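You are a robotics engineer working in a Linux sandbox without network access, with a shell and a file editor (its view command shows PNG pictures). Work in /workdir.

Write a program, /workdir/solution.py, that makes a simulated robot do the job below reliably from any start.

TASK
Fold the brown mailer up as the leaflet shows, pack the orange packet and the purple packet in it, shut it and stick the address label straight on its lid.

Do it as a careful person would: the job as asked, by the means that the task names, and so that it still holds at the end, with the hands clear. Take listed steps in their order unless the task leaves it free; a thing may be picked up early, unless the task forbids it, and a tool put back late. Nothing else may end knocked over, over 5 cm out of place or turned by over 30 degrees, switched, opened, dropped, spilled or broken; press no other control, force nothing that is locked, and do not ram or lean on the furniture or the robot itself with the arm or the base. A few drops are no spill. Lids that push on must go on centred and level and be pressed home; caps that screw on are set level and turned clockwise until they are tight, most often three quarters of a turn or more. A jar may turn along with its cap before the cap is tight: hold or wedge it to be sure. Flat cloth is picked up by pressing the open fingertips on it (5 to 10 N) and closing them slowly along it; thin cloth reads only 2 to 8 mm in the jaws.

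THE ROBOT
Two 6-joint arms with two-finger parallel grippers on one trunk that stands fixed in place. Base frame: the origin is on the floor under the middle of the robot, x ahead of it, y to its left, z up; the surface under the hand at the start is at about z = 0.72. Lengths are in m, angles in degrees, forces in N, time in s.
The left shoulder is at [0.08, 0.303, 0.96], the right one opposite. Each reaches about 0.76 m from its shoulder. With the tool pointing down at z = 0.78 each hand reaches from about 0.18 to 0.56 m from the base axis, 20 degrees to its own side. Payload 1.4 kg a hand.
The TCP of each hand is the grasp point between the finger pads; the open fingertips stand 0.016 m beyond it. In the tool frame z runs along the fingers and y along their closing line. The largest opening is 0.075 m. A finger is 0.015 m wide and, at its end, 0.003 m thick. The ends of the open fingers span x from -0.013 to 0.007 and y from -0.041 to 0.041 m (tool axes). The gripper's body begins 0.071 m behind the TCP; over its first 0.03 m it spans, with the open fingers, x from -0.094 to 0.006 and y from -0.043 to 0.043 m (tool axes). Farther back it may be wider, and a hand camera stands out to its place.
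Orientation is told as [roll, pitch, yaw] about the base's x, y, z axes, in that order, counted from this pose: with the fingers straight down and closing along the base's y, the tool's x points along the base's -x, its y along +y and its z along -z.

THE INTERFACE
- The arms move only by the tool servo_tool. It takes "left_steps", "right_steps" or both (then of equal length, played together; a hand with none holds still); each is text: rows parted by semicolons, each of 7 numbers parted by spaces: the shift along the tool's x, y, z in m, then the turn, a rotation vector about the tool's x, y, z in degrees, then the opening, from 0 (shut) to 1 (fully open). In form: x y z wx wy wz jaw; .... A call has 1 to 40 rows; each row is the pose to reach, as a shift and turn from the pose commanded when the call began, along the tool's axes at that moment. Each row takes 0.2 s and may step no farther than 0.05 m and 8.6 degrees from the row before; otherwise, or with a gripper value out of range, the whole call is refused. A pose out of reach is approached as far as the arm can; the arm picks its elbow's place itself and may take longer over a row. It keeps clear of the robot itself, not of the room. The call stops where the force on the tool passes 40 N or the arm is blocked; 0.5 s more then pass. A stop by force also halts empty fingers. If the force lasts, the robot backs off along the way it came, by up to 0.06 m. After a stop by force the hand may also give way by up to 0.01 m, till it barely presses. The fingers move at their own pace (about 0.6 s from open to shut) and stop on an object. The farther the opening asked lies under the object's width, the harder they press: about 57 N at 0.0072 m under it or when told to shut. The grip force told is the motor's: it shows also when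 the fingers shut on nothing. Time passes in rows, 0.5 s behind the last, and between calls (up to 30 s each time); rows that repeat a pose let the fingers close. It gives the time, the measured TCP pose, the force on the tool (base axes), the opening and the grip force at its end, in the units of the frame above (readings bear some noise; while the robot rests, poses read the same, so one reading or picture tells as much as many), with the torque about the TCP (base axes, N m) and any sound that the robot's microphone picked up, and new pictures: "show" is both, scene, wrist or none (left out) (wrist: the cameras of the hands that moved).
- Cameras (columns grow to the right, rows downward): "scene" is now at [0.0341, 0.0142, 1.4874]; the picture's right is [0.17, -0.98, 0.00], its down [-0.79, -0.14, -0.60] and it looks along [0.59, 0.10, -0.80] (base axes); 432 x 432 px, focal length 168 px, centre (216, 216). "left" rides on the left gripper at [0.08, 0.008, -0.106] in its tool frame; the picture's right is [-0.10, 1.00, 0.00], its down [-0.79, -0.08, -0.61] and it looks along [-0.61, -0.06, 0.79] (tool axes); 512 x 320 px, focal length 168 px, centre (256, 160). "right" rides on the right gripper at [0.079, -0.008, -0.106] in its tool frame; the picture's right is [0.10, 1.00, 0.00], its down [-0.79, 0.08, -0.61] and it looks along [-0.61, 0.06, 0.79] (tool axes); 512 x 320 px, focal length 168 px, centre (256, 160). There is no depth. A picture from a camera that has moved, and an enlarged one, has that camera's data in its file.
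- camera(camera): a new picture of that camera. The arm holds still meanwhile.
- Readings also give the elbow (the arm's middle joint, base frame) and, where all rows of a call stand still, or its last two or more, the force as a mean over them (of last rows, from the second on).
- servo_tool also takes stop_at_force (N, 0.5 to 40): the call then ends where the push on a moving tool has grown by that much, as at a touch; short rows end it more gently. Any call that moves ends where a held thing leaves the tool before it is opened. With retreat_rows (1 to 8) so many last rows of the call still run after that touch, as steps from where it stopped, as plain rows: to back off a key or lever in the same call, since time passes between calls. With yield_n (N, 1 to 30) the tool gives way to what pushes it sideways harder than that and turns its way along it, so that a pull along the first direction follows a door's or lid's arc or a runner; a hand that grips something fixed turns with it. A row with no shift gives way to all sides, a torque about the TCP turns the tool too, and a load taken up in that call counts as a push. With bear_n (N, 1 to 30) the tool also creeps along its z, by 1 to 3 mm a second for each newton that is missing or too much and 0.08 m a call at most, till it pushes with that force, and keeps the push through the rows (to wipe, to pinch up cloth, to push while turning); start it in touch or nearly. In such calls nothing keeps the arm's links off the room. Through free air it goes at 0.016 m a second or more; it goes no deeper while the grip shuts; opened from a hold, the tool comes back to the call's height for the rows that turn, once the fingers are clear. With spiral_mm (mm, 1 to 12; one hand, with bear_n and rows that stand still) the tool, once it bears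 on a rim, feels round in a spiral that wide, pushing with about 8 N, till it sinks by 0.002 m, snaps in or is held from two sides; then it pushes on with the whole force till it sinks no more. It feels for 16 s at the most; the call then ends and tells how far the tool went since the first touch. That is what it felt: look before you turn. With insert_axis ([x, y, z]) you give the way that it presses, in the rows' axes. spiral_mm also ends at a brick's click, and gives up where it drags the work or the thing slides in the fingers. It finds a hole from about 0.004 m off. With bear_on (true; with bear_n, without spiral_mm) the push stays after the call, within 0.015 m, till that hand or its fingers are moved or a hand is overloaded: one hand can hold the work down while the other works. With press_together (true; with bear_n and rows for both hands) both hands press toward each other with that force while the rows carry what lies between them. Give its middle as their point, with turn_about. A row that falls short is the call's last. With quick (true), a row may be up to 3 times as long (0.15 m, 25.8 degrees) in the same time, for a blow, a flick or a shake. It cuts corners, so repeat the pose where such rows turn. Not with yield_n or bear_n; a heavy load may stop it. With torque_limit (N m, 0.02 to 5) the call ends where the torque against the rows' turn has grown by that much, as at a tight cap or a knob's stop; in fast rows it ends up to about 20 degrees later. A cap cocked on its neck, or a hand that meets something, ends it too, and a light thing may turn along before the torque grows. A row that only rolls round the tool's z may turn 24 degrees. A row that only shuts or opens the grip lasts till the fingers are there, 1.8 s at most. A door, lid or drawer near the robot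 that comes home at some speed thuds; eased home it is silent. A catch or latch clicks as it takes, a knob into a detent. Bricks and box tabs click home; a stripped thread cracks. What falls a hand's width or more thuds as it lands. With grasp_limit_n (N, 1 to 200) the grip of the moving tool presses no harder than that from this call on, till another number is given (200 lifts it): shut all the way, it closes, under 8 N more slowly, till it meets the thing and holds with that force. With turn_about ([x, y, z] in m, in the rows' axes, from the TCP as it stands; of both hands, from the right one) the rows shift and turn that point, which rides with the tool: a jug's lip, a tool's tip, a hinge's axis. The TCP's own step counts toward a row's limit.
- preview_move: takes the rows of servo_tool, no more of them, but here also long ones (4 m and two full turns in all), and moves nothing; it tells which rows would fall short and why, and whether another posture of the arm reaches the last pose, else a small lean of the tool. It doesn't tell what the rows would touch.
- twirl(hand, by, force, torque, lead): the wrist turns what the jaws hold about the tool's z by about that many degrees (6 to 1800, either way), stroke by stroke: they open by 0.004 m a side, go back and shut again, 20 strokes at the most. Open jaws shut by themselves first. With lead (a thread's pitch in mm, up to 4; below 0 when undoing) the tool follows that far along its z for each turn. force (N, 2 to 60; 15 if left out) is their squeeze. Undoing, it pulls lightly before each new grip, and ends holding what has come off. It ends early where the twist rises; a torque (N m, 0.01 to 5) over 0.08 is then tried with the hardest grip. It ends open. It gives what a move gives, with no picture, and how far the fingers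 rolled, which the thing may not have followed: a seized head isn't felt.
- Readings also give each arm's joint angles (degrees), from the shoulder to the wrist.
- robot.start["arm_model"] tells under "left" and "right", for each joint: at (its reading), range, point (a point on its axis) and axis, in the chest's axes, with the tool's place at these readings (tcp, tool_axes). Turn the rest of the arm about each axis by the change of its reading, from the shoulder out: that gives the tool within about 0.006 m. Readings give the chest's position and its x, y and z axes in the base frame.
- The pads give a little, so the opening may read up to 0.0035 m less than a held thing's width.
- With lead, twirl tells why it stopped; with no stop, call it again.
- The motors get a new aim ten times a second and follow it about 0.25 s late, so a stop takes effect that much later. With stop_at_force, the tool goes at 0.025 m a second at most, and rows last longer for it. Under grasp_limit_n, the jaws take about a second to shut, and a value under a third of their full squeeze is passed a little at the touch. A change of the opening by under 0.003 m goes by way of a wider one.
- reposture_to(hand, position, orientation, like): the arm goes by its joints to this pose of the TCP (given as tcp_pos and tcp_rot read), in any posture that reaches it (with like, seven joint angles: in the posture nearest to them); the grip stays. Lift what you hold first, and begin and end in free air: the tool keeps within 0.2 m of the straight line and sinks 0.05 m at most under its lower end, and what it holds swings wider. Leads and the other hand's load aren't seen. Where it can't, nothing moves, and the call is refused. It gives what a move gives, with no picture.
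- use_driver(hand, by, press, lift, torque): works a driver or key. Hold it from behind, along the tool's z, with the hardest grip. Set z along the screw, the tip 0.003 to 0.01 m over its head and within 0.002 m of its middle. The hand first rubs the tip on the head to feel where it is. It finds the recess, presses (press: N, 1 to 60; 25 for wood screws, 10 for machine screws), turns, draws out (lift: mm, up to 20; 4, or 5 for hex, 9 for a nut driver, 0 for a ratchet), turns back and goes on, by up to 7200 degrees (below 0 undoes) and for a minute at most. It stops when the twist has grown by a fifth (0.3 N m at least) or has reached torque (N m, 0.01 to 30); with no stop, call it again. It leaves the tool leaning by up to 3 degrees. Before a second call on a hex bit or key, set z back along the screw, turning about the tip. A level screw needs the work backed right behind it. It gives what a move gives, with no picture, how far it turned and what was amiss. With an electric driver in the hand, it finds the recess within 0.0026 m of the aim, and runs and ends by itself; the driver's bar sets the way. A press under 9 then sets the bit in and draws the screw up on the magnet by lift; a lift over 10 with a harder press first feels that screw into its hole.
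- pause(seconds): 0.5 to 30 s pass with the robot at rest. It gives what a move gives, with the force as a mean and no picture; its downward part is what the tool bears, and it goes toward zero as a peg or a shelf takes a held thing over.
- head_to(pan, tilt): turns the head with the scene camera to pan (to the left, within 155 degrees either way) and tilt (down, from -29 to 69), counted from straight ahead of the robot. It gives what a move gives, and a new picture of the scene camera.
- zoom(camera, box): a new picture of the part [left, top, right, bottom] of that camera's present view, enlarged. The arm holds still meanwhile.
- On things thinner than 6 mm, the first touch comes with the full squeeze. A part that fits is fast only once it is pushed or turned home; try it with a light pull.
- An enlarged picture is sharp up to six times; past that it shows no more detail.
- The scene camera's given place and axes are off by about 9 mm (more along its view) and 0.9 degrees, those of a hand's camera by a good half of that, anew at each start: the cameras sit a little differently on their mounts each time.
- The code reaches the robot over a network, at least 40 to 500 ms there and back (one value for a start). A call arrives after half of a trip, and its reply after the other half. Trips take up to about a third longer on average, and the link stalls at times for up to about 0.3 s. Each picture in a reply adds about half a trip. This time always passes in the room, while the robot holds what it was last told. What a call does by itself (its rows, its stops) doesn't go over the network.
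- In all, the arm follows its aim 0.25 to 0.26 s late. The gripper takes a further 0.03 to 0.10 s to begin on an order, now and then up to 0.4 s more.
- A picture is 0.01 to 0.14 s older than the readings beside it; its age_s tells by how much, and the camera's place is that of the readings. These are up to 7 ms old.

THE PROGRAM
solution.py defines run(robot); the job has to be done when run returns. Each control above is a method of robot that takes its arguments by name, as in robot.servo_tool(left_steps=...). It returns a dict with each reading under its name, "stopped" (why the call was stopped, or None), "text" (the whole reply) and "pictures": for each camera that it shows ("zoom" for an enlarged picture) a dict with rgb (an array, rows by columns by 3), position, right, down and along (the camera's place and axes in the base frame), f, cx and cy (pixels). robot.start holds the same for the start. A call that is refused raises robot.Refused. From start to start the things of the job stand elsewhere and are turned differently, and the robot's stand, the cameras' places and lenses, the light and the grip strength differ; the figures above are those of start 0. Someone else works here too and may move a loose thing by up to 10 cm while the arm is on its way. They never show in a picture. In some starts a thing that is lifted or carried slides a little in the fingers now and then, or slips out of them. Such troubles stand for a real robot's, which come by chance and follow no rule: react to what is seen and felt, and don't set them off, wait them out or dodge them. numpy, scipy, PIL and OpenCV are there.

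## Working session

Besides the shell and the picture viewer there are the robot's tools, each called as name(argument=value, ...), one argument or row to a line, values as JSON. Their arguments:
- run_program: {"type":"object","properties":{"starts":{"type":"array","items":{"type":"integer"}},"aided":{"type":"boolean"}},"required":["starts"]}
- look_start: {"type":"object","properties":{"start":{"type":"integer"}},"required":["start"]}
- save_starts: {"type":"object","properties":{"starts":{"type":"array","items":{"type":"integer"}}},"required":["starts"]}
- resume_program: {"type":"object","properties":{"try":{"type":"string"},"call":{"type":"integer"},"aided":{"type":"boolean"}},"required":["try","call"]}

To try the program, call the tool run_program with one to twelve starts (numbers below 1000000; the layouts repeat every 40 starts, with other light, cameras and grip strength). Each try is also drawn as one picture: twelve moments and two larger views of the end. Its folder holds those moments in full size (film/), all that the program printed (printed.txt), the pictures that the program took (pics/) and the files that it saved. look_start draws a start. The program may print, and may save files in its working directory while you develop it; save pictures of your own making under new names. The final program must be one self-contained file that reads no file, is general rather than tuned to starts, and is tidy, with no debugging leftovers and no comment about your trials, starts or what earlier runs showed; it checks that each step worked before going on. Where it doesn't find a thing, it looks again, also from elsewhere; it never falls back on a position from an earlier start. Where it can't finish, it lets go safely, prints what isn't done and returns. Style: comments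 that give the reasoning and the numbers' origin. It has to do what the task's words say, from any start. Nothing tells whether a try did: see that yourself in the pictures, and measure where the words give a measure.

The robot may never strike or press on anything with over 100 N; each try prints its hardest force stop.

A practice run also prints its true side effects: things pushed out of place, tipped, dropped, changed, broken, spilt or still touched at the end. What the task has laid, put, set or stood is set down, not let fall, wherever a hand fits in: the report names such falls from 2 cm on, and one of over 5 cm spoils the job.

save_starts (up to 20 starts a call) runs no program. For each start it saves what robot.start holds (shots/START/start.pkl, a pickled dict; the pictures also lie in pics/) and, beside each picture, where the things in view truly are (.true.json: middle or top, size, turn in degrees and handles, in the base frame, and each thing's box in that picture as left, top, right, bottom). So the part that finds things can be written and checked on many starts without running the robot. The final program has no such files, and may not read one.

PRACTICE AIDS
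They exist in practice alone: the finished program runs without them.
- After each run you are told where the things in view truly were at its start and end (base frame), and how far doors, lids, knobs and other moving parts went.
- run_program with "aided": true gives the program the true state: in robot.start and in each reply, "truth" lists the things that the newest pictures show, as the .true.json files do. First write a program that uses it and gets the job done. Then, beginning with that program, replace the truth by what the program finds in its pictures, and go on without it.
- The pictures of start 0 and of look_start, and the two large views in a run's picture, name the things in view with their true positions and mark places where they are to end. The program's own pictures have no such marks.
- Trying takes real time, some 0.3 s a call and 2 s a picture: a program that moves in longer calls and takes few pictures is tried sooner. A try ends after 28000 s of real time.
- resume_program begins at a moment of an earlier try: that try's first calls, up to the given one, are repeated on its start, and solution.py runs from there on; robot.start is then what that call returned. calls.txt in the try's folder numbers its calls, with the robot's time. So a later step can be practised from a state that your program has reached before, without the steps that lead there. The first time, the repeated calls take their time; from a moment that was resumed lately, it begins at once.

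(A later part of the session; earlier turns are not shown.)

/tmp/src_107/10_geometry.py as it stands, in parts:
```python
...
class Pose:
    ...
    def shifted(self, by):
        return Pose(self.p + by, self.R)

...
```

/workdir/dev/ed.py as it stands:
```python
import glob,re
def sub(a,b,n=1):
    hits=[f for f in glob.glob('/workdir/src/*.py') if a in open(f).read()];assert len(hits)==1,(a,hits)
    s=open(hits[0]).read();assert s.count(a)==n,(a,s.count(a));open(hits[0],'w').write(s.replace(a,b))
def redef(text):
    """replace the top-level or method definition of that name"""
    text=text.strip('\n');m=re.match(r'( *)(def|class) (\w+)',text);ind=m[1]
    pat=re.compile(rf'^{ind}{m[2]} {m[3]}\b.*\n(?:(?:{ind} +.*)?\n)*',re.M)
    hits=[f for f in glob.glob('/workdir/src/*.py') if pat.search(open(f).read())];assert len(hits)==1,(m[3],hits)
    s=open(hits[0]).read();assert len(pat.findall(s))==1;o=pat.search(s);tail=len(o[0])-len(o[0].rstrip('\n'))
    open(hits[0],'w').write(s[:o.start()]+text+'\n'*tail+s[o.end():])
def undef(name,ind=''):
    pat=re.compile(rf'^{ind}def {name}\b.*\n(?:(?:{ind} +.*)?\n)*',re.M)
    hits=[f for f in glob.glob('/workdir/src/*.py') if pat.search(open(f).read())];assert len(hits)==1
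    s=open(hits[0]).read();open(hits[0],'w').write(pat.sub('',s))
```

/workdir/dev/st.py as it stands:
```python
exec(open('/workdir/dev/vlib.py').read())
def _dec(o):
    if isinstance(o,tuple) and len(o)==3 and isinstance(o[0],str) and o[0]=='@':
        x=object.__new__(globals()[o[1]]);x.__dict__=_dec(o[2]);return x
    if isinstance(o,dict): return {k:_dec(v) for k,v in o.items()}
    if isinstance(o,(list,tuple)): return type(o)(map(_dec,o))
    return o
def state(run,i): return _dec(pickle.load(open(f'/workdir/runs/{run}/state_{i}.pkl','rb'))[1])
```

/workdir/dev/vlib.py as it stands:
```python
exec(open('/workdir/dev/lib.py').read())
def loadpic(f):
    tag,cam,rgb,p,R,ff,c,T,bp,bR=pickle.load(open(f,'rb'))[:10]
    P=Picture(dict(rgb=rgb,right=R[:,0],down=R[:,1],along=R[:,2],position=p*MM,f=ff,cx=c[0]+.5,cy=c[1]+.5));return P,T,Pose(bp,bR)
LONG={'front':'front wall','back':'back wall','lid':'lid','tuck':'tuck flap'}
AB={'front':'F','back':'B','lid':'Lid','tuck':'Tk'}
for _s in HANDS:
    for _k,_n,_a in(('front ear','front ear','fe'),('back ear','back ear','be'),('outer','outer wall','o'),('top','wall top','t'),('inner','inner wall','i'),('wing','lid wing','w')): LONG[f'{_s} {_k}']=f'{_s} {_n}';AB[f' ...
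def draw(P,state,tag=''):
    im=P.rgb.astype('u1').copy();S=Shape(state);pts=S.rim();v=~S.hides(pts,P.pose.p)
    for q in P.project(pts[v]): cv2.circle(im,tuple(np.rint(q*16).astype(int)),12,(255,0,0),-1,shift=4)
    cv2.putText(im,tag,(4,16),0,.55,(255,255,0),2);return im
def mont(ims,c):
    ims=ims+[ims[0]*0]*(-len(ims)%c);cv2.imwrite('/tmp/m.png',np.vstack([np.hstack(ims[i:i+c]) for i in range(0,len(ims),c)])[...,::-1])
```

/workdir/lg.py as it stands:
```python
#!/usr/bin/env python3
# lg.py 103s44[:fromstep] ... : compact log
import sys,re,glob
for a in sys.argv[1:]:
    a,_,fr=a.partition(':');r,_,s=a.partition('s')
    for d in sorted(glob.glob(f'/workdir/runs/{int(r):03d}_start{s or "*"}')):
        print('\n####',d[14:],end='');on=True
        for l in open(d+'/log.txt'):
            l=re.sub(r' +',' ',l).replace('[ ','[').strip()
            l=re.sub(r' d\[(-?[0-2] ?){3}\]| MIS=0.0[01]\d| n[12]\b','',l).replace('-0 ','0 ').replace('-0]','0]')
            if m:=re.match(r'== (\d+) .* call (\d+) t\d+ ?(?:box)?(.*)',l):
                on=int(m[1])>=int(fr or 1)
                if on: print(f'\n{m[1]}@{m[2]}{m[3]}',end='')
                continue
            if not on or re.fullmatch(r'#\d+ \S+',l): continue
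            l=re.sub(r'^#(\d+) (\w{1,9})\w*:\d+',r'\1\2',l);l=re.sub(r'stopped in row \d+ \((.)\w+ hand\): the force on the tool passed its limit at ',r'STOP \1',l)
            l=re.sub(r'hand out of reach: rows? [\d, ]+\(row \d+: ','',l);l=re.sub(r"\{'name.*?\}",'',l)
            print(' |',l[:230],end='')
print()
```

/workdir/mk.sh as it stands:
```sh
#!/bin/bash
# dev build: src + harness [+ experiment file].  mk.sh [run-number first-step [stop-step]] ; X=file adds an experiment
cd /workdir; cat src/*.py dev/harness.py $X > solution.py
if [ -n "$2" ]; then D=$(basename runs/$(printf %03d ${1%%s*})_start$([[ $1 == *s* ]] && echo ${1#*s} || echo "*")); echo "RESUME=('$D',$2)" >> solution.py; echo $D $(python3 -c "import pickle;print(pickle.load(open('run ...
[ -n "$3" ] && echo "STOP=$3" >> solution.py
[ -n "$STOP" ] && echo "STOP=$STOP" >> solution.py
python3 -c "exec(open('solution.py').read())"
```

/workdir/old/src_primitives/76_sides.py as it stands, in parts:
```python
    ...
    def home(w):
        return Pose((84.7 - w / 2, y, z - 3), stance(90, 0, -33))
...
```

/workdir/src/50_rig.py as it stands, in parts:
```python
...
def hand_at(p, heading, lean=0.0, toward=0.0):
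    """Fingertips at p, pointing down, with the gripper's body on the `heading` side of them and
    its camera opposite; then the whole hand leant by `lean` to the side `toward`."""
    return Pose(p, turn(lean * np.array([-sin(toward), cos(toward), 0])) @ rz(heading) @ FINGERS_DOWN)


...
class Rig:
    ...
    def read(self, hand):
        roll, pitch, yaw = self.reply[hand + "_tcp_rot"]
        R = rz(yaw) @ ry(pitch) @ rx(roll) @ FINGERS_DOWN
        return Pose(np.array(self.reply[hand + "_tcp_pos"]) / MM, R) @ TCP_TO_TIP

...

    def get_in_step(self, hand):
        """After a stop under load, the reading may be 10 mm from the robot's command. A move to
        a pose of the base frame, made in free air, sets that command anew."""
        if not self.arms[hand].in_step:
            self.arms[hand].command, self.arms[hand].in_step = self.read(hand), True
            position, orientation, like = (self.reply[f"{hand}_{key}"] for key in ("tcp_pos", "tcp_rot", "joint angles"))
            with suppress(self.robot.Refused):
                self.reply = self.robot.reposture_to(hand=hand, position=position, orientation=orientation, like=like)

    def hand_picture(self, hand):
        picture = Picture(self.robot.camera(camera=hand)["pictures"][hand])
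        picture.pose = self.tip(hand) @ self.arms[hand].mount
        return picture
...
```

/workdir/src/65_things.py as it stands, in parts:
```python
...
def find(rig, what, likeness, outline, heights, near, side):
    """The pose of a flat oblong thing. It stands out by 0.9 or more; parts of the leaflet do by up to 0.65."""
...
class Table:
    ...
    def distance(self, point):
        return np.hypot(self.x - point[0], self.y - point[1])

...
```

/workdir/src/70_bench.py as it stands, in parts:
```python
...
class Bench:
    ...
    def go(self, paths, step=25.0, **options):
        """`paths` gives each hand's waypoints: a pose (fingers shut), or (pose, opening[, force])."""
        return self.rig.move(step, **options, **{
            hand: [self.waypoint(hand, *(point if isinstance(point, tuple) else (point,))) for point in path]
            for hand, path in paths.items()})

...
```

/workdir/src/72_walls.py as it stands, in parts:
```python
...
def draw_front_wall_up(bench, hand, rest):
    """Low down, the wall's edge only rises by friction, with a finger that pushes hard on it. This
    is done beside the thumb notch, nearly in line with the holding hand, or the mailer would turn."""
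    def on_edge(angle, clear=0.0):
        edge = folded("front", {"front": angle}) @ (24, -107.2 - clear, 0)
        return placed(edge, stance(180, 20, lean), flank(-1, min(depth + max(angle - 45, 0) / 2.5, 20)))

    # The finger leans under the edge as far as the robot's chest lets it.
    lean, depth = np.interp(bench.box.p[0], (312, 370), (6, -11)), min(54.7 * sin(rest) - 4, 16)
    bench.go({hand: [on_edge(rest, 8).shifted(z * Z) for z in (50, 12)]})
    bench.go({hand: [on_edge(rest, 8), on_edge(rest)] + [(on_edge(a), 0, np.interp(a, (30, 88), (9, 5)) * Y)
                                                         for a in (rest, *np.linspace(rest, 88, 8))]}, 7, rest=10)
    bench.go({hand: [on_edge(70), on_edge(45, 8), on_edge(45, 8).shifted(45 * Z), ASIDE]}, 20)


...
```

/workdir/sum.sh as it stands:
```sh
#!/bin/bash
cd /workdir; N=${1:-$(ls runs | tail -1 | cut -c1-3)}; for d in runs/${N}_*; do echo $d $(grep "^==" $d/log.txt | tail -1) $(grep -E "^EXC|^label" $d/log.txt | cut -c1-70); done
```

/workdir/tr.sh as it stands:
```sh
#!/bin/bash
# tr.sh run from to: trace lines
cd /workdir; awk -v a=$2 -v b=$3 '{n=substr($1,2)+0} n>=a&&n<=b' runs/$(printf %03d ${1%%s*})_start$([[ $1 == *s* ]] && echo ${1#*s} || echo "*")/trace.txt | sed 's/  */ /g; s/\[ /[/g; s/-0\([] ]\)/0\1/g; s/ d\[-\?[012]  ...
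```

```bash
cd /workdir; ./tr.sh 130s43 372 400 | cut -d' ' -f1,3- | cut -c1-110; for d in runs/130_*; do echo $d $(grep -c "lift_inner_wall:9 " $d/trace.txt) $(grep "lift_inner_wall:10 " $d/trace.txt | sed 's/.*|\(.\) \[.* \([-0-9]*\)\] e.*/\1\2/' | head -8 | tr '\n' ' '); done; python3 -c "
exec(open('dev/st.py').read())
b=state('130_start57',2);print(b.table.edge,b.home.p,b.rig.d0.p, b.rig.d0@np.array((322,58,720)))"
```

```text
#372 |l [22 16 13] e[0 3 1] F[0 -1 3]
#373 |l [27 12 -1] e[-20 30 22] F[2 -3 19]
#375 H19 |r [179 23 19] e[-30 33 12] F[3 -3 3]
#376 H19 |r [179 24 9] e[-30 34 13] F[1 -1 3]
#377 H19 |r [149 28 30] e[-27 31 17] F[1 -4 2]
#378 H19 |r [180 21 29] e[-29 31 13] F[1 -2 3]
#379 H19 |r [179 23 9] e[-30 33 12] F[2 -2 2]
#380 H18 |r [148 28 28] e[-28 31 15] F[0 -2 2]
#381 H19 |r [180 21 29] e[-29 31 13] F[0 1 3]
#382 H19 |r [179 23 10] e[-30 33 13] F[0 0 2]
#383 H19 |r [149 27 30] e[-27 31 17] F[1 -2 2]
#384 H19 |r [182 21 27] e[-27 31 11] F[1 -1 4]
#385 H18 |r [180 24 8] e[-29 34 11] F[2 -3 3]
#386 H17 |r [149 27 28] e[-26 31 17] F[1 -2 2]
#387 H18 |r [156 -18 130] e[-14 17 10] F[0 0 -3]
#389 H19 |r [180 22 19] e[-29 32 12] F[2 -4 3]
#390 H18 |r [178 23 9] e[-31 33 12] F[2 0 3]
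#391 H17 |r [148 27 29] e[-27 31 16] F[2 -3 3]
#392 H19 |r [181 22 29] e[-28 32 13] F[2 -4 2]
#393 H18 |r [180 23 8] e[-29 33 12] F[1 -3 3]
#394 H18 |r [148 28 28] e[-27 31 16] F[2 -3 3]
#395 H17 |r [182 22 28] e[-27 32 12] F[2 -3 2]
#396 H18 |r [178 24 9] e[-31 34 12] F[1 -3 2]
#397 H17 |r [148 28 28] e[-28 31 16] F[1 -1 2]
#398 H18 |r [181 21 29] e[-28 31 14] F[1 -3 3]
#399 H16 |r [180 24 9] e[-29 34 12] F[3 -3 3]
#400 H17 |r [148 28 28] e[-28 31 16] F[2 -3 2]
runs/130_start43 21 l-2 r9 r9 r10 r8 r9 r8 r9
runs/130_start45 2 l-1 r0
runs/130_start46 2 l-1 r-1
runs/130_start47 3 l-1 r1 r1
runs/130_start53 2 l-2 r-1
runs/130_start54 2 l0 r0
runs/130_start57 0
runs/130_start61 2 l0 r-1
runs/130_start66 2 l-1 r-1
runs/130_start73 3 l-1 l-1 r1
187.5 [315.  65. 720.] [ 0.2 -3.2  0. ] [319.8  67.2 720. ]
```

```bash
cd /workdir; grep "|r" runs/130_start43/trace.txt | awk -F'[# ]' '$2>=320 && $2<=375' | sed 's/|l[^|]*//' | cut -c1-120; grep -E "^ +!" runs/130_start43/log.txt | tail -8; grep -E "^ *3[2-7][0-9]\b" runs/130_start43/calls.txt | grep -v "servo_tool\|zoom" | cut -c1-200; cat runs/130_start43/stops.txt | tail -3 | cut -c1-400
```

```text
#369 t761 hold_floor:3 d[1 -1 1] |r [156 -17 131] e[-14  18  11] F[ 0 -2 -3]
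#375 t772 lift_inner_wall:9 d[1 -1 1] H19 |r [179  23  19] e[-30  33  12] F[ 3 -3  3]
   ! 365 roll_over:29 heard: click, click
322 617.3 s pause
328 637.6 s pause
333 658.0 s pausecat: runs/130_start43/stops.txt: No such file or directory
```

```bash
cd /workdir; grep "|r" runs/130_start43/trace.txt | awk -F'[# ]' '$2>=285 && $2<=375' | sed 's/|l[^|]*//' | cut -c1-140; grep -B3 -A3 "== 8" runs/130_start43/log.txt | cut -c1-200; cat src/74_ears.py | sed -n 28,48p
```

```text
#285 t522 drag:22 d[0 -4 6] |r [162 -26  89] e[0 2 0] F[-2  3 -3]
#286 t524 square_up:13 d[2 -3 0] |r [171 -34 121] e[1 1 1] F[-1  6 -1]
#293 t537 turn_ear:17 d[1 -1 0] H29 |r [107  80   9] e[2 0 1] F[ 1 -8  3]
#294 t541 turn_ear:18 d[1 -2 0] B=79 Rbe=93 H26 |r [80 18 21] e[-1  2  0] F[2 1 3]
#295 t543 turn_ear:19 d[1 -2 0] Rbe=108 H27 |r [70 20 21] e[-1  1  2] F[2 1 4]
#296 t544 turn_ear:19 d[1 -2 0] H26 |r [71 18 19] e[-1  2  3] F[1 0 0]
#298 t549 turn_ear:21 d[1 -2 0] Rbe=60 H27 |r [154  34  39] e[-2  1  1] F[ 0  6 -2]
#299 t552 turn_ear:17 d[0 -2 0] H27 |r [114  39  12] e[0 1 4] F[ 1 -1  3]
#300 t556 turn_ear:18 d[0 -2 0] B=74 Rbe=146 H28 |r [52 35 21] e[3 0 0] F[ 3 -2  3]
#301 t557 turn_ear:19 d[0 -2 0] Rbe=157 H26 |r [49 40 20] e[ 2  0 -1] F[ 2 -4  1]
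#302 t558 turn_ear:19 d[0 -2 0] Rbe=153 H26 |r [48 36 17] e[0 2 1] F[2 0 0]
#303 t559 turn_ear:19 d[0 -2 0] Rbe=150 H27 |r [48 33 15] e[-1  3  1] F[ 2 -1  3]
#305 t570 turn_ear:21 d[0 -2 0] Rbe=86 H26 |r [112   3  84] e[ 0 -1  0] F[-1  0 -4]
#306 t573 turn_ear:17 d[0 -2 0] H27 |r [101 -82   9] e[-3 -2  1] F[0 1 3]
#307 t578 turn_ear:18 d[0 -2 0] F=82 Rfe=142 H26 |r [ 51 -30  17] e[0 6 2] F[ 2 -1  4]
#308 t579 turn_ear:19 d[0 -2 0] Rfe=151 H26 |r [ 49 -34  16] e[0 6 1] F[ 2 -1  3]
#310 t591 turn_ear:21 d[0 -3 0] Rfe=90 H25 |r [112 -23  85] e[-1  1  0] F[ 0  0 -4]
#311 t593 turn_ears:8 d[0 -3 0] H25 |r [168 -34 120] e[-2  1  0] F[ 0  0 -3]
#314 t600 hold_floor:3 d[1 -2 0] |r [22 13 89] e[0 0 1] F[ 4 -4  1]
#316 t602 hold_floor:3 d[1 -2 0] |r [22 13 16] e[0 0 4] F[ 2 -1  4]
#317 t606 hold_floor:3 d[2 -4 0] |r [23 11  0] e[-27  29  26] F[ 6 -6 27]
#369 t761 hold_floor:3 d[1 -1 1] |r [156 -17 131] e[-14  18  11] F[ 0 -2 -3]
#375 t772 lift_inner_wall:9 d[1 -1 1] H19 |r [179  23  19] e[-30  33  12] F[ 3 -3  3]
#315 has_moved:4 d[1 -2 0]
#318 hold_down:17 mv[-2 2 -0] d[0 -2 0]
#336 turn_ears:9 d[1 -2 0] Lfe=92. Lbe=87.
== 8 raise the left wall call 336 t663 box [380  26] -90
#349 raise_side:8 mv[-4 1 -0] d[1 -1 0] Lo=49 Lt=35
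== 9 roll the left wall over call 349 t702 box [381  30] -90
#356 right_walls:30 d[1 -1 0] F=87. B=86.
        if first < 0:
            first = min(first, int(bench.side(hand)[ear]) - 22)
        bench.go({hand: leaving(first)[::-1]})
        bench.go({hand: [on_ear(a, 3 if a < 60 else 2) for a in range(first + 25, last, 18)]}, 8)
        bench.follow(hand, [on_ear(last, 2)])
        bench.rig.wait(SETTING_S if last > 150 else 2)
        bench.go({hand: [on_ear(a * last) for a in (0.85, 0.7, 0.55)] + leaving(0.45 * last - 10)}, 15)


def turn_ears(bench, hand):
    hold_floor(bench, OTHER[hand])
    for _ in attempts(4, f"the {hand} ears do not stay turned in"):
        ears = [ear for ear in EAR_STROKES if bench.side(hand)[ear] < 78]
        if not ears:
            break
        for ear in ears:
            turn_ear(bench, hand, ear)
        bench.go({hand: [ASIDE]})
        bench.look(hand, dict.fromkeys(ears, 90))
```

```bash
cd /workdir; awk -F'[# ]' '$2>=317 && $2<=369' runs/130_start43/trace.txt | sed -E 's/^(#[0-9]+) (t[0-9]+) ([a-z_]+:[0-9]+).* (H[0-9]+).*/\1 \3 \4;/' | tr '\n' ' ' | cut -c1-1700; echo; grep -E "^ +!" runs/130_start43/log.txt | cut -c1-200; grep -E "^3(4[0-9]|5[0-9]|6[0-9]) " runs/130_start43/calls.txt | head -3;  for d in runs/1[1-3]*_start*; do [ -f $d/trace.txt ] && grep -E "lift_inner_wall:9 " $d/trace.txt | grep -E "e\[ ?-?[0-9]{2} " | head -1 | sed "s|^|$d |" | cut -c1-140; done
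```

```text
#317 t606 hold_floor:3 d[2 -4 0] |r [23 11  0] e[-27  29  26] F[ 6 -6 27] #319 turn_ear:17 H28; #320 turn_ear:18 H27; #321 turn_ear:19 H27; #323 turn_ear:21 H28; #324 turn_ear:17 H28; #325 turn_ear:18 H28; #326 turn_ear:19 H28; #327 turn_ear:19 H27; #329 turn_ear:21 H28; #330 turn_ear:17 H27; #331 turn_ear:18 H28; #332 turn_ear:19 H28; #334 turn_ear:21 H27; #335 turn_ears:8 H26; #337 lift_inner_wall:9 H26; #338 lift_inner_wall:10 H26; #339 lift_inner_wall:12 H26; #340 lift_inner_wall:17 H27; #341 lift_inner_wall:19 H26; #342 lift_inner_wall:22 H26; #343 carry_side_up:11 H26; #344 carry_side_up:12 H26; #345 carry_side_up:14 H26; #346 carry_side_up:16 H26; #347 carry_side_up:19 H19; #348 carry_side_up:20 H19; #350 right_walls:16 H19; #351 right_walls:17 H18; #352 right_walls:18 H19; #353 right_walls:23 H19; #354 right_walls:24 H19; #355 right_walls:25 H19; #357 roll_over:15 H19; #358 roll_over:16 H19; #359 roll_over:21 H18; #360 roll_over:24 H19; #361 roll_over:28 H18; #362 roll_over:29 H3; #363 roll_over:30 H4; #364 roll_over:28 H4; #365 roll_over:29 H4; #366 roll_over:30 H4; #367 roll_over:34 H4; #369 t761 hold_floor:3 d[1 -1 1] |r [156 -17 131] e[-14  18  11] F[ 0 -2 -3] 

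   ! 365 roll_over:29 heard: click, click
340 676.3 s servo_tool
341 681.3 s servo_tool
342 682.5 s servo_tool
runs/130_start43 #375 t772 lift_inner_wall:9 d[1 -1 1] H19 |r [179  23  19] e[-30  33  12] F[ 3 -3  3]
```

```bash
cd /workdir; sed -n 108,162p src/76_sides.py; ./tr.sh 130s43 361 367 | cut -c1-170; grep -E "^36[0-9] " runs/130_start43/calls.txt | tr '\n' ';'; for d in runs/130_*; do grep "roll_over:" $d/trace.txt | grep -oE " H[0-9]+" | tr -d '\n'; echo; done
```

```text
        """The inner finger's tip on the inner wall's outer face, 10 mm from its free edge."""
        corner = np.interp(outer + bend, (150, 210), (3.3, 0))
        return placed(side_panel(outer, bend) @ (187.7, -12, 0), stance(90, out, -33), (0, opening / 2 + corner, 0))

    def astride(opening, deeper=0.0):
        """The outer pad where the outer wall's face belongs. The double wall is 10 mm thick."""
        return Pose((84.7 - max(opening, 10) / 2, y, z - 3), stance(90, 0, -33)) @ Pose(deeper * Z), opening

    clicks, side = bench.rig.clicks, bench.side(hand)
    if side["outer"] + side["top"] + side["inner"] < 125:
        rest = min(side["outer"] - 2, 45)
        start = on_inner(rest, 90 - rest, 12).shifted(25 * X)
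        bench.go({hand: [start.shifted(35 * Z), start]})
        bench.go({hand: [(on_inner(o, b, out, w), w, -2 * X) for o, b, out, w in (
            (rest, 90 - rest, 12, 0), (70, 54, 12, 25), (85, 66, 18, 58), (90, 84, 24, 74))]}, 12)
    else:
        # A side that has sprung back out lies on the ears, and the outer finger stands it up again.
        bench.go({hand: [(on_inner(90, 90, 24, 60).shifted((x, 0, z)), 60) for x, z in ((45, 50), (45, 6), (0, 6))]}, 12)
    bench.go({hand: [(on_inner(90, b, out, w), w) for b, out, w in (
        (90, 24, 60), (110, 17, 53), (135, 9, 43), (150, 4, 33))]}, 8)
    _, y, z = bench.tip(hand).p
    bench.go({hand: [astride(24)]}, 8, rest=25)
    for _ in range(5):
        # The slots give the tabs 1 mm of play, and they would skid right across. So the jaws
        # stroke the inner wall down, both while they shut and while they open again.
        bench.go({hand: [astride(19), astride(15)]})
        bench.go({hand: [astride(opening, 1.5 * row) for row, opening in enumerate(np.linspace(14, 7.5, 8), 1)]})
        bench.go({hand: [astride(*stroke) for stroke in ((10, 13), (13, 14.5), (16, 13), (20, 11))]})
        if bench.rig.clicks > clicks:
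            break
    end, _ = astride(10)
    bench.go({hand: [(end, 30)] * 2 + [(end.shifted(100 * Z), 30), ASIDE.shifted(20 * Z)]}, 15)


def press_wall_top(bench, hand):
    """A wall that stays up without a click has its tabs only just in the slots."""
    top = Pose((76, -12, 56), stance(90, 0, -33))
    bench.go({hand: [top.shifted(z * Z) for z in (60, 10)]})
    bench.go({hand: [top] + [(top.shifted(-2 * Z), 0, -10 * Z)] * 3 + [top.shifted(5 * Z)]}, 6)
    bench.go({hand: [top.shifted(60 * Z), ASIDE.shifted(20 * Z)]})


def roll_side(bench, hand):
    clicks = bench.rig.clicks
    for _ in attempts(5, f"the {hand} wall's tabs do not take"):
        right_walls(bench, hand)
        roll_over(bench, hand)
        if bench.rig.clicks == clicks and bench.look(hand, {"outer": 52, "top": 45, "inner": 60})["outer"] > 80:
            press_wall_top(bench, hand)
        if bench.rig.clicks > clicks:
            break
    bench.lock(hand, {"front ear": 89, "back ear": 89, "outer": 90, "top": 82, "inner": 98})
    bench.look()


#361 roll_over:28 Lfe=92 Lt=76 Li=92 |l [77 -2 23] e[0 2 1] F[0 -1 4] w15.8 H18
#362 roll_over:29 d[1 -3 0] Lfe=90 Lt=79 Li=102 |l [82 2 15] e[2 1 3] F[4 -7 12] w8.8 H3
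#363 roll_over:30 d[1 -3 0] |l [75 4 13] e[0 3 0] F[2 -1 -2] w19.7 H4
#364 roll_over:28 d[1 -3 -1] Li=100 |l [78 -2 22] e[0 3 0] F[-2 2 -2] w14.6 H4
#365 roll_over:29 d[1 -3 0] Lt=81 |l [82 3 14] e[2 1 3] F[0 -4 14] w9.0 H4
#366 roll_over:30 d[1 -3 0] Li=98 |l [75 4 13] e[1 3 0] F[1 0 -2] w19.6 H4
#367 roll_over:34 d[1 -3 0] |l [171 -34 141] e[1 1 1] F[0 -4 -1] H4
360 740.6 s servo_tool;361 741.8 s servo_tool;362 744.7 s servo_tool;363 746.3 s servo_tool;364 748.0 s servo_tool;365 750.5 s servo_tool;366 752.1 s servo_tool;367 756.1 s servo_tool;368 756.4 s zoom;369 760.7 s servo_tool; H19 H19 H18 H19 H18 H3 H4 H4 H4 H4 H4
 H23 H22 H22 H22 H21 H20 H22 H22 H21 H21 H23 H22 H22 H20 H22 H21
 H23 H22 H22 H22 H22 H22 H23 H23 H26 H26 H26 H25 H24 H25 H26 H26
 H20 H21 H20 H20 H21 H20 H19 H21 H23 H23 H23 H23 H22 H22 H22 H23
 H21 H20 H21 H21 H21 H5 H5 H5 H18 H18 H17 H16 H15 H18 H19 H20
 H22 H22 H21 H22 H21 H9 H4 H3 H3 H3 H3 H26 H26 H26 H25 H25 H22 H23 H23

 H23 H23 H24 H22 H22 H3 H2 H1 H2 H1 H1 H24 H23 H24 H24 H24 H21 H23 H23 H23 H23 H24
 H17 H19 H18 H17 H18 H18 H19 H19 H25 H23 H24 H23 H23 H21 H22 H24 H23 H22 H24 H22 H23 H23
 H19 H20 H20 H19 H20 H20 H20 H20 H24 H25 H24 H23 H23 H21 H23 H24
```

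```bash
cd /workdir; python3 - <<'E'
exec(open('dev/ed.py').read())
sub('''    bench.go({hand: [on_edge(rest, 8).shifted(z * Z) for z in (50, 12)]})
    bench.go({hand: [on_edge(rest, 8), on_edge(rest)] + [(on_edge(a), 0, np.interp(a, (30, 88), (9, 5)) * Y)
                                                         for a in (rest, *np.linspace(rest, 88, 8))]}, 7, rest=10)
''','''    for _ in range(5):
        bench.go({hand: [on_edge(rest, 10).shifted(50 * Z)]})
        bench.rig.get_in_step(hand)
        bench.go({hand: [on_edge(rest, 10).shifted(z * Z) for z in (12, 6, 0)]})
        if bench.rig.arms[hand].in_step:
            break
        lean += 4
    bench.go({hand: [on_edge(rest)] + [(on_edge(a), 0, np.interp(a, (30, 88), (9, 5)) * Y)
                                       for a in (rest, *np.linspace(rest, 88, 8))]}, 7, rest=10)
''')
redef('''
    def get_in_step(self, hand):
        """After a stop under load, the reading may be 10 mm from the robot's command, and a peak of
        force at a call's very end resets that command untold. A move to a pose of the base frame,
        made in free air, sets it anew."""
        arm = self.arms[hand]
        if not arm.in_step or np.linalg.norm(self.read(hand).p - arm.command.p) > 8:
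            arm.command, arm.in_step = self.read(hand), True
            position, orientation, like = (self.reply[f"{hand}_{key}"] for key in ("tcp_pos", "tcp_rot", "joint angles"))
            with suppress(self.robot.Refused):
                self.reply = self.robot.reposture_to(hand=hand, position=position, orientation=orientation, like=like)
''')
E
grep -h "robot's body\|limit" runs/130*/log.txt | sed -E 's/! (limit )?[0-9]+/\1/; s/short by.*//; s/[0-9]+ of.*//' | sort | uniq -c; for s in 47 53 54 66 73; do ./lg.py 130s$s:1 | sed -E 's/#[0-9]+ match[^|]*\|//g; s/ (mv|d)\[[^]]*\]//g; s/[0-9]+(has_moved|hold_down|lay_ready) \|//g; s/#[0-9]+ find[^|]*\|?//g' | grep -E "^(####|2@|4@|8@|9@|10@|11@|17@)" | cut -c1-330; done
```

```text
      1     carry_side_up:14 stopped in row 2 (left hand): the force on the tool passed its limit at 40 N 
      4     carry_side_up:20 stopped in row 1 (right hand): the force on the tool passed its limit at 40 N 
      2     crease_lid:10 right hand out of reach: row 12 (row 12: the arm would meet the robot's body; 
      2     drag:17 stopped in row 2 (left hand): the force on the tool passed its limit at 40 N 
      1     draw_front_wall_up:10 left hand out of reach: row 1 (row 1: the arm would meet the robot's body; 
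      1     draw_front_wall_up:10 left hand out of reach: row 2 (row 2: the arm would meet the robot's body; 
      1     pinch_up:10 left hand out of reach: row 5 (row 5: the arm would meet the robot's body; 
      1     roll_over:29 stopped in row 10 (left hand): the force on the tool passed its limit at 43 N 
      1     roll_over:29 stopped in row 13 (left hand): the force on the tool passed its limit at 43 N 
      1     roll_over:29 stopped in row 5 (left hand): the force on the tool passed its limit at 40 N 
      2     roll_over:29 stopped in row 8 (left hand): the force on the tool passed its limit at 43 N 
      1     roll_over:29 stopped in row 8 (left hand): the force on the tool passed its limit at 47 N 
      1     take_label:16 stopped in row 3 (right hand): the force on the tool passed its limit at 40 N 
      1     take_label:17 stopped in row 3 (right hand): the force on the tool passed its limit at 40 N 
     11    limit  stick_label:15 right 
#### 130_start47
2@131 [376 161] -84 | 138raise_fro F=5. | 145raise_fro F=15. | 154raise_fro F=24. | 158raise_fro F=47. | 170raise_fro F=87. Lfe=-14. Rfe=-14. | 181square_up
4@196 [377 164] -85 | 202raise_bac B=81 | 211raise_bac B=86 Rbe=-4.
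8@273 [383 165] -89 | ! 285 carry_side_up:20 STOP r40 N | 288raise_sid Lo=49 Lt=35/32
9@288 [387 171] -89 | 295right_wal F=88. B=86. | ! 301 roll_over:29 heard: click, click | 304roll_side Lo=89. Lt=82 Li=98.
10@304 [387 171] -90 | 316square_up Lt=82. | ! 336 carry_side_up:14 STOP l40 N | 342raise_sid Ro=46 Rt=42 Ri=-1/5
11@342 [382 160] -89 | ! 348 roll_over:29 heard: click, click | 351roll_side Rbe=89. Ro=90. Rt=82 Ri=98.
17@472 [398 72] -93 | 485shut_mail MIS=0.029 Lid=35. Tk=34 |  509shut_mail Tk=71 | 531shut_mail Lid=90/95 Tk=92/84 Lo=84/90 | 532has_moved Lo=89.
#### 130_start53
2@87 [364 57] -86 | 101raise_fro F=8. | 108raise_fro F=14. | 115raise_fro F=19. | 124raise_fro F=45. | 136raise_fro F=86. Lfe=-12. Rfe=-12. | 147square_up
4@162 [367 62] -86 | 168raise_bac B=80 | 177raise_bac B=86 Lbe=-6 Rbe=-7.
8@226 [372 64] -86 | 239raise_sid Lo=49 Lt=38/34
9@239 [373 68] -86 | 246right_wal F=87. B=87. Lfe=90. Rfe=86/89 | ! 252 roll_over:29 heard: click, click | ! 252 roll_over:29 STOP l43 N | ! 253 roll_over:29 STOP l43 N | 257roll_side Lbe=89. Lo=90. Lt=82. Li=98.
10@257 [376 69] -87 | 277raise_sid Ro=48 Rt=36 Ri=1/4
11@277 [379 65] -86 | ! 284 roll_over:29 heard: click, click | 288roll_side Ro=90. Rt=82 Ri=98.
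17@362 [392 58] -92 | ! 371 crease_lid:10 right the arm would meet the robot's body; short by 0.011 m and 0.0 degrees) | 376shut_mail MIS=0.026 Lid=28. Tk=39 | 400shut_mail Tk=66 |  421shut_mail Lid=87/95 Tk=92 | 422has_moved
#### 130_start54
2@95 [380 27] -85 | 102raise_fro F=14/11 | 109raise_fro F=21. | 118raise_fro F=46. | 130raise_fro F=89. Lfe=-18. Rfe=-20. | 141square_up
4@156 [381 30] -87 | 162raise_bac B=20. | 180raise_bac B=81 | 190raise_bac B=89 Lbe=-13 Rbe=-12.
8@250 [385 30] -88 | 263raise_sid Lo=49 Lt=33
9@263 [386 33] -89 | 270right_wal F=89. B=89. | ! 276 roll_over:29 STOP l43 N | ! 277 roll_over:29 STOP l43 N | ! 280 roll_over:29 heard: click, click | 284roll_side Lfe=89. Lo=90. Lt=82. Li=98.
10@284 [391 32] -89 | 296square_up | 301hold_down Rfe=90. | 314raise_sid Ro=48 Rt=37 Ri=0/4
11@314 [385 25] -89 | ! 321 roll_over:30 heard: click, click | 323roll_side Ro=90. Rt=82 Ri=98.
17@406 [380 26] -86 | 419shut_mail MIS=0.038 Lid=35. Tk=34 |  443shut_mail Tk=68 |  463shut_mail Lid=98/93 Tk=89 | 464has_moved
#### 130_start66
2@157 [376 78] -84 | 164raise_fro F=12. | 171raise_fro F=23. | 180raise_fro F=45. | 192raise_fro F=87. Lfe=-15. Rfe=-15. | 203square_up
4@218 [376 81] -86 | 224raise_bac B=81 | 233raise_bac B=85
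8@294 [383 81] -88 | ! 306 carry_side_up:20 STOP r40 N | 309raise_sid Lo=49 Lt=36
9@309 [383 86] -89 | 316right_wal F=88. B=86. | ! 322 roll_over:29 heard: click, click | 325roll_side Lfe=89 Lbe=89. Lo=90. Lt=82 Li=98.
10@325 [383 86] -89 | 329has_moved Lt=82. |  345raise_sid Ro=49 Rt=39
11@345 [387 80] -89 | ! 353 roll_over:28 stopped in row 2 (right hand): the held thing left the tool | ! 358 roll_over:29 heard: click, click | 362roll_side Rbe=89. Ro=90. Rt=82 Ri=98.
17@436 [396 61] -90 | 449shut_mail MIS=0.052 B=89. Lid=35. Tk=31 |  473shut_mail MIS=0.052 Tk=72 |  495shut_mail MIS=0.046 Lid=85/94 Tk=95 | 496has_moved
#### 130_start73
2@221 [372 118] -83 | 235raise_fro | 242raise_fro F=11. | 249raise_fro | 256raise_fro F=18. | 265raise_fro F=45. | 277raise_fro F=87. Lfe=-13. Rfe=-13.
4@293 [376 123] -87 | 299raise_bac B=81 | 308raise_bac B=88 Lbe=-10 Rbe=-11.
8@359 [382 126] -87 | 378raise_sid Lo=49 Lt=30.
9@378 [383 131] -87 | 385right_wal F=87. B=89. | ! 391 roll_over:29 heard: click, click | 394roll_side Lfe=89 Lo=89. Lt=82 Li=98.
10@394 [384 131] -87 | 397has_moved Lt=82. | 413raise_sid Ro=47 Rt=36 Ri=1/6
11@413 [387 129] -87 | ! 419 roll_over:29 heard: click, click | 422roll_side Rbe=89. Ro=90. Rt=82 Ri=98.
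17@508 [400 61] -90 | 521shut_mail MIS=0.034 Lid=36. Tk=37 |  545shut_mail Tk=72 | 566shut_mail Lid=87/95 Tk=91/84 | 567has_moved
```

```bash
cd /workdir
cat > brief.sh <<'E'
#!/bin/bash
# brief.sh 130s47 "2|4|8" : short log of some steps
cd /workdir; ./lg.py $1:0 | sed -E 's/#[0-9]+ match[^|]*\|//g; s/ (mv|d)\[[^]]*\]//g; s/[0-9]+(has_moved|hold_down|lay_ready) \|//g; s/#[0-9]+ find[^|]*\|?//g' | grep -E "^(####|($2)@)" | cut -c1-${3:-400}
E
chmod +x brief.sh; ./mk.sh
```

```text
(no output)
```

run_program(
  starts=[97,105,80,81,82,84,88,89,90,91,92,95],
  aided=true,
)

```text
start 97: the program ran to its end; ended at 1162 s after 544 calls; force stops 0; side effects: none; picture: runs/133_start97/film.png
truly, at the start (base frame, m): brown mailer middle [0.335, -0.021, 0.721], turned -108.0 degrees; orange packet middle [0.264, 0.206, 0.728], turned 83.0 degrees; brown mailer inside top [0.338, -0.022, 0.723], turned -108.0 degrees; purple packet middle [0.362, 0.287, 0.728], turned -130.0 degrees; address label middle [0.292, -0.333, 0.795], turned -57.0 degrees; brown mailer right outer wall middle [0.301, -0.127, 0.721], turned to -0.0 degrees (shut 90.0, open 0.0); brown mailer right wall top middle [0.291, -0.156, 0.721], turned to 0.0 degrees (shut 90.0, open 0.0); brown mailer right inner wall middle [0.282, -0.185, 0.721], turned to 0.0 degrees (shut 90.0, open 0.0); brown mailer right back ear middle [0.378, -0.143, 0.721], turned to 0.0 degrees (shut 90.0, open 0.0); brown mailer right front ear middle [0.228, -0.095, 0.721], turned to -0.0 degrees (shut 90.0, open 0.0); label feeder middle [0.332, -0.306, 0.757], turned -57.0 degrees; brown mailer back wall middle [0.411, -0.045, 0.721], turned to -0.0 degrees (shut 90.0, open 0.0); brown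 mailer front wall middle [0.259, 0.003, 0.721], turned to 0.0 degrees (shut 90.0, open 0.0); brown mailer right lid wing middle [0.458, -0.157, 0.721], turned to 0.0 degrees (shut 90.0, open 0.0); brown mailer left front ear middle [0.291, 0.101, 0.721], turned to -0.0 degrees (shut 90.0, open 0.0); brown mailer left inner wall middle [0.387, 0.143, 0.721], turned to 0.0 degrees (shut 90.0, open 0.0)
truly, at the end (base frame, m): brown mailer middle [0.39, -0.031, 0.721], turned -68.0 degrees; purple packet middle [0.393, -0.038, 0.747], turned 112.0 degrees; address label middle [0.399, -0.049, 0.776], turned -68.0 degrees; axle cap middle [0.295, 0.584, 0.742], turned 81.0 degrees; pin cap middle [0.23, 0.585, 0.738], turned -47.0 degrees; label feeder middle [0.332, -0.306, 0.757], turned -57.0 degrees; side guide middle [0.3, -0.61, 0.728], turned -90.0 degrees; die spring middle [0.21, -0.634, 0.73], turned -90.0 degrees; paper bobbin middle [0.37, 0.66, 0.777], turned -118.0 degrees; bobbin cradle middle [0.315, 0.63, 0.73], turned -90.0 degrees; wooden hub middle [0.24, 0.665, 0.746], turned -118.0 degrees; side guide middle [0.3, -0.66, 0.728], turned -90.0 degrees; die spring middle [0.21, -0.686, 0.73], turned -90.0 degrees; feed block middle [0.405, -0.625, 0.738], turned -90.0 degrees; pressure bar middle [0.305, -0.72, 0.726], turned -90.0 degrees; die spring middle [0.21, -0.738, 0.73], turned -90.0 degrees
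truly, parts that move: brown mailer right outer wall turns from 90 (shut) to 0 (open) degrees: -0 at the start, -0.1 to 90.5 on the way, 89.5 at the end; brown mailer right wall top turns from 90 (shut) to 0 (open) degrees: 0 at the start, -0.7 to 97.9 on the way, 84.5 at the end; brown mailer right inner wall turns from 90 (shut) to 0 (open) degrees: 0 at the start, -4 to 99.1 on the way, 94.8 at the end; brown mailer right back ear turns from 90 (shut) to 0 (open) degrees: 0 at the start, -17.2 to 151.2 on the way, 89.4 at the end; brown mailer right front ear turns from 90 (shut) to 0 (open) degrees: -0 at the start, -27.9 to 153.9 on the way, 89.4 at the end; brown mailer back wall turns from 90 (shut) to 0 (open) degrees: -0 at the start, -0.1 to 143.9 on the way, 87.8 at the end; brown mailer front wall turns from 90 (shut) to 0 (open) degrees: 0 at the start, 0 to 146.6 on the way, 87.1 at the end; brown mailer right lid wing turns from 90 (shut) to 0 (open) degrees: 0 at the start, 0 to 159.1 on the way, 90.2 at the end

start 105: the program ran to its end; ended at 1142 s after 537 calls; force stops 0; side effects: ord mailer is still touched; picture: runs/133_start105/film.png
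truly, at the start (base frame, m): brown mailer middle [0.375, -0.019, 0.721], turned -14.0 degrees; orange packet middle [0.558, 0.291, 0.728], turned -128.0 degrees; brown mailer inside top [0.376, -0.015, 0.723], turned -14.0 degrees; purple packet middle [0.275, 0.292, 0.728], turned -151.0 degrees; address label middle [0.332, -0.317, 0.795], turned -61.0 degrees; brown mailer left lid wing middle [0.325, 0.158, 0.721], turned to 0.0 degrees (shut 90.0, open 0.0); brown mailer front wall middle [0.355, -0.096, 0.721], turned to 0.0 degrees (shut 90.0, open 0.0); brown mailer lid middle [0.414, 0.135, 0.721], turned to -0.0 degrees (shut 90.0, open 0.0); brown mailer tuck flap middle [0.432, 0.207, 0.721], turned to -0.0 degrees (shut 90.0, open 0.0); label feeder middle [0.374, -0.294, 0.757], turned -61.0 degrees; brown mailer right front ear middle [0.455, -0.121, 0.721], turned to -0.0 degrees (shut 90.0, open 0.0); brown mailer left back ear middle [0.295, 0.083, 0.721], turned to 0.0 degrees (shut 90.0, open 0.0); brown mailer back wall middle [0.395, 0.059, 0.721], turned to -0.0 degrees (shut 90.0, open 0.0); brown mailer left front ear middle [0.256, -0.07, 0.721], turned to -0.0 degrees (shut 90.0, open 0.0); brown mailer right lid wing middle [0.503, 0.113, 0.721], turned to 0.0 degrees (shut 90.0, open 0.0); brown mailer right outer wall middle [0.482, -0.046, 0.721], turned to -0.0 degrees (shut 90.0, open 0.0)
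truly, at the end (base frame, m): brown mailer middle [0.381, 0.251, 0.721], turned -92.0 degrees; orange packet middle [0.661, 0.297, 0.728], turned -128.0 degrees; brown mailer inside top [0.385, 0.251, 0.723], turned -92.0 degrees; address label middle [0.332, -0.317, 0.795], turned -61.0 degrees; brown mailer left inner wall middle [0.384, 0.327, 0.751], turned to 97.9 degrees (shut 90.0, open 0.0); brown mailer left outer wall middle [0.384, 0.334, 0.749], turned to 89.5 degrees (shut 90.0, open 0.0); brown mailer left back ear middle [0.416, 0.33, 0.749], turned to 89.4 degrees (shut 90.0, open 0.0); brown mailer back wall middle [0.436, 0.249, 0.749], turned to 85.1 degrees (shut 90.0, open 0.0); brown mailer left wall top middle [0.384, 0.331, 0.777], turned to 81.3 degrees (shut 90.0, open 0.0); brown mailer left front ear middle [0.353, 0.332, 0.749], turned to 89.4 degrees (shut 90.0, open 0.0); brown mailer front wall middle [0.327, 0.253, 0.749], turned to 87.7 degrees (shut 90.0, open 0.0); brown mailer lid middle [0.442, 0.249, 0.827], turned to 0.3 degrees (shut 90.0, open 0.0); brown mailer right back ear middle [0.41, 0.168, 0.749], turned to 84.8 degrees (shut 90.0, open 0.0); brown mailer right front ear middle [0.347, 0.171, 0.749], turned to 88.1 degrees (shut 90.0, open 0.0); brown mailer left lid wing middle [0.445, 0.341, 0.828], turned to 0.8 degrees (shut 90.0, open 0.0); brown mailer right inner wall middle [0.376, 0.121, 0.762], turned to 5.3 degrees (shut 90.0, open 0.0)
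truly, parts that move: brown mailer left lid wing turns from 90 (shut) to 0 (open) degrees: 0 at the start, -0.1 to 2.5 on the way, 0.8 at the end; brown mailer front wall turns from 90 (shut) to 0 (open) degrees: 0 at the start, 0 to 147.5 on the way, 87.7 at the end; brown mailer lid turns from 90 (shut) to 0 (open) degrees: -0 at the start, -0 to 11.7 on the way, 0.3 at the end; brown mailer tuck flap turns from 90 (shut) to 0 (open) degrees: -0 at the start, -0 to 0.4 on the way, 0.2 at the end; brown mailer right front ear turns from 90 (shut) to 0 (open) degrees: -0 at the start, -30.6 to 154.9 on the way, 88.1 at the end; brown mailer left back ear turns from 90 (shut) to 0 (open) degrees: 0 at the start, -24.3 to 150.2 on the way, 89.4 at the end; brown mailer back wall turns from 90 (shut) to 0 (open) degrees: -0 at the start, -0.1 to 146.6 on the way, 85.1 at the end; brown mailer left front ear turns from 90 (shut) to 0 (open) degrees: -0 at the start, -30.6 to 158.8 on the way, 89.4 at the end

start 80: the program ran to its end; ended at 1032 s after 473 calls; force stops 2, the hardest at 43 N; side effects: none; picture: runs/133_start80/film.png
truly, at the start (base frame, m): brown mailer middle [0.425, 0.105, 0.721], turned -138.0 degrees; orange packet middle [0.396, 0.525, 0.728], turned -61.0 degrees; brown mailer inside top [0.428, 0.102, 0.723], turned -138.0 degrees; purple packet middle [0.382, 0.354, 0.728], turned 18.0 degrees; address label middle [0.372, -0.267, 0.795], turned -81.0 degrees; brown mailer right inner wall middle [0.296, -0.01, 0.721], turned to 0.0 degrees (shut 90.0, open 0.0); brown mailer right wall top middle [0.319, 0.01, 0.721], turned to 0.0 degrees (shut 90.0, open 0.0); brown mailer right outer wall middle [0.342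, 0.031, 0.721], turned to -0.0 degrees (shut 90.0, open 0.0); brown mailer right front ear middle [0.296, 0.095, 0.721], turned to -0.0 degrees (shut 90.0, open 0.0); brown mailer front wall middle [0.372, 0.164, 0.721], turned to 0.0 degrees (shut 90.0, open 0.0); brown mailer right back ear middle [0.4, -0.022, 0.721], turned to 0.0 degrees (shut 90.0, open 0.0); brown mailer left front ear middle [0.449, 0.232, 0.721], turned to -0.0 degrees (shut 90.0, open 0.0); brown mailer right lid wing middle [0.462, -0.075, 0.721], turned to 0.0 degrees (shut 90.0, open 0.0); brown mailer left outer wall middle [0.508, 0.178, 0.721], turned to -0.0 degrees (shut 90.0, open 0.0); brown mailer back wall middle [0.478, 0.045, 0.721], turned to -0.0 degrees (shut 90.0, open 0.0); brown mailer left wall top middle [0.531, 0.199, 0.721], turned to 0.0 degrees (shut 90.0, open 0.0)
truly, at the end (base frame, m): brown mailer middle [0.4, -0.016, 0.721], turned -64.0 degrees; purple packet middle [0.401, -0.016, 0.747], turned -64.0 degrees; address label middle [0.408, -0.032, 0.776], turned -64.0 degrees; die spring middle [0.26, -0.534, 0.73], turned -90.0 degrees; side guide middle [0.35, -0.51, 0.728], turned -90.0 degrees; die spring middle [0.26, -0.586, 0.73], turned -90.0 degrees; side guide middle [0.35, -0.56, 0.728], turned -90.0 degrees; die spring middle [0.26, -0.638, 0.73], turned -90.0 degrees; pressure bar middle [0.355, -0.62, 0.726], turned -90.0 degrees; feed block middle [0.455, -0.525, 0.738], turned -90.0 degrees; pin cap middle [0.28, 0.685, 0.738], turned -47.0 degrees; die spring middle [0.26, -0.69, 0.73], turned -90.0 degrees; axle cap middle [0.345, 0.684, 0.742], turned 81.0 degrees; label feeder middle [0.419, -0.26, 0.757], turned -81.0 degrees; pressure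 bar middle [0.355, -0.68, 0.726], turned -90.0 degrees; slotted cheek middle [0.47, -0.615, 0.749], turned -90.0 degrees
truly, parts that move: brown mailer right inner wall turns from 90 (shut) to 0 (open) degrees: 0 at the start, -4.8 to 100.8 on the way, 94.5 at the end; brown mailer right wall top turns from 90 (shut) to 0 (open) degrees: 0 at the start, -0.6 to 99.4 on the way, 84.7 at the end; brown mailer right outer wall turns from 90 (shut) to 0 (open) degrees: -0 at the start, -0.7 to 90.5 on the way, 89.5 at the end; brown mailer right front ear turns from 90 (shut) to 0 (open) degrees: -0 at the start, -37.6 to 151.6 on the way, 89.4 at the end; brown mailer front wall turns from 90 (shut) to 0 (open) degrees: 0 at the start, 0 to 149 on the way, 88.1 at the end; brown mailer right back ear turns from 90 (shut) to 0 (open) degrees: 0 at the start, -27.8 to 151.5 on the way, 89.5 at the end; brown mailer left front ear turns from 90 (shut) to 0 (open) degrees: -0 at the start, -37.6 to 157.5 on the way, 89.4 at the end; brown mailer right lid wing turns from 90 (shut) to 0 (open) degrees: 0 at the start, -0.2 to 161.1 on the way, 94.8 at the end

start 81: the program ran to its end; ended at 1077 s after 495 calls; force stops 0; side effects: none; picture: runs/133_start81/film.png
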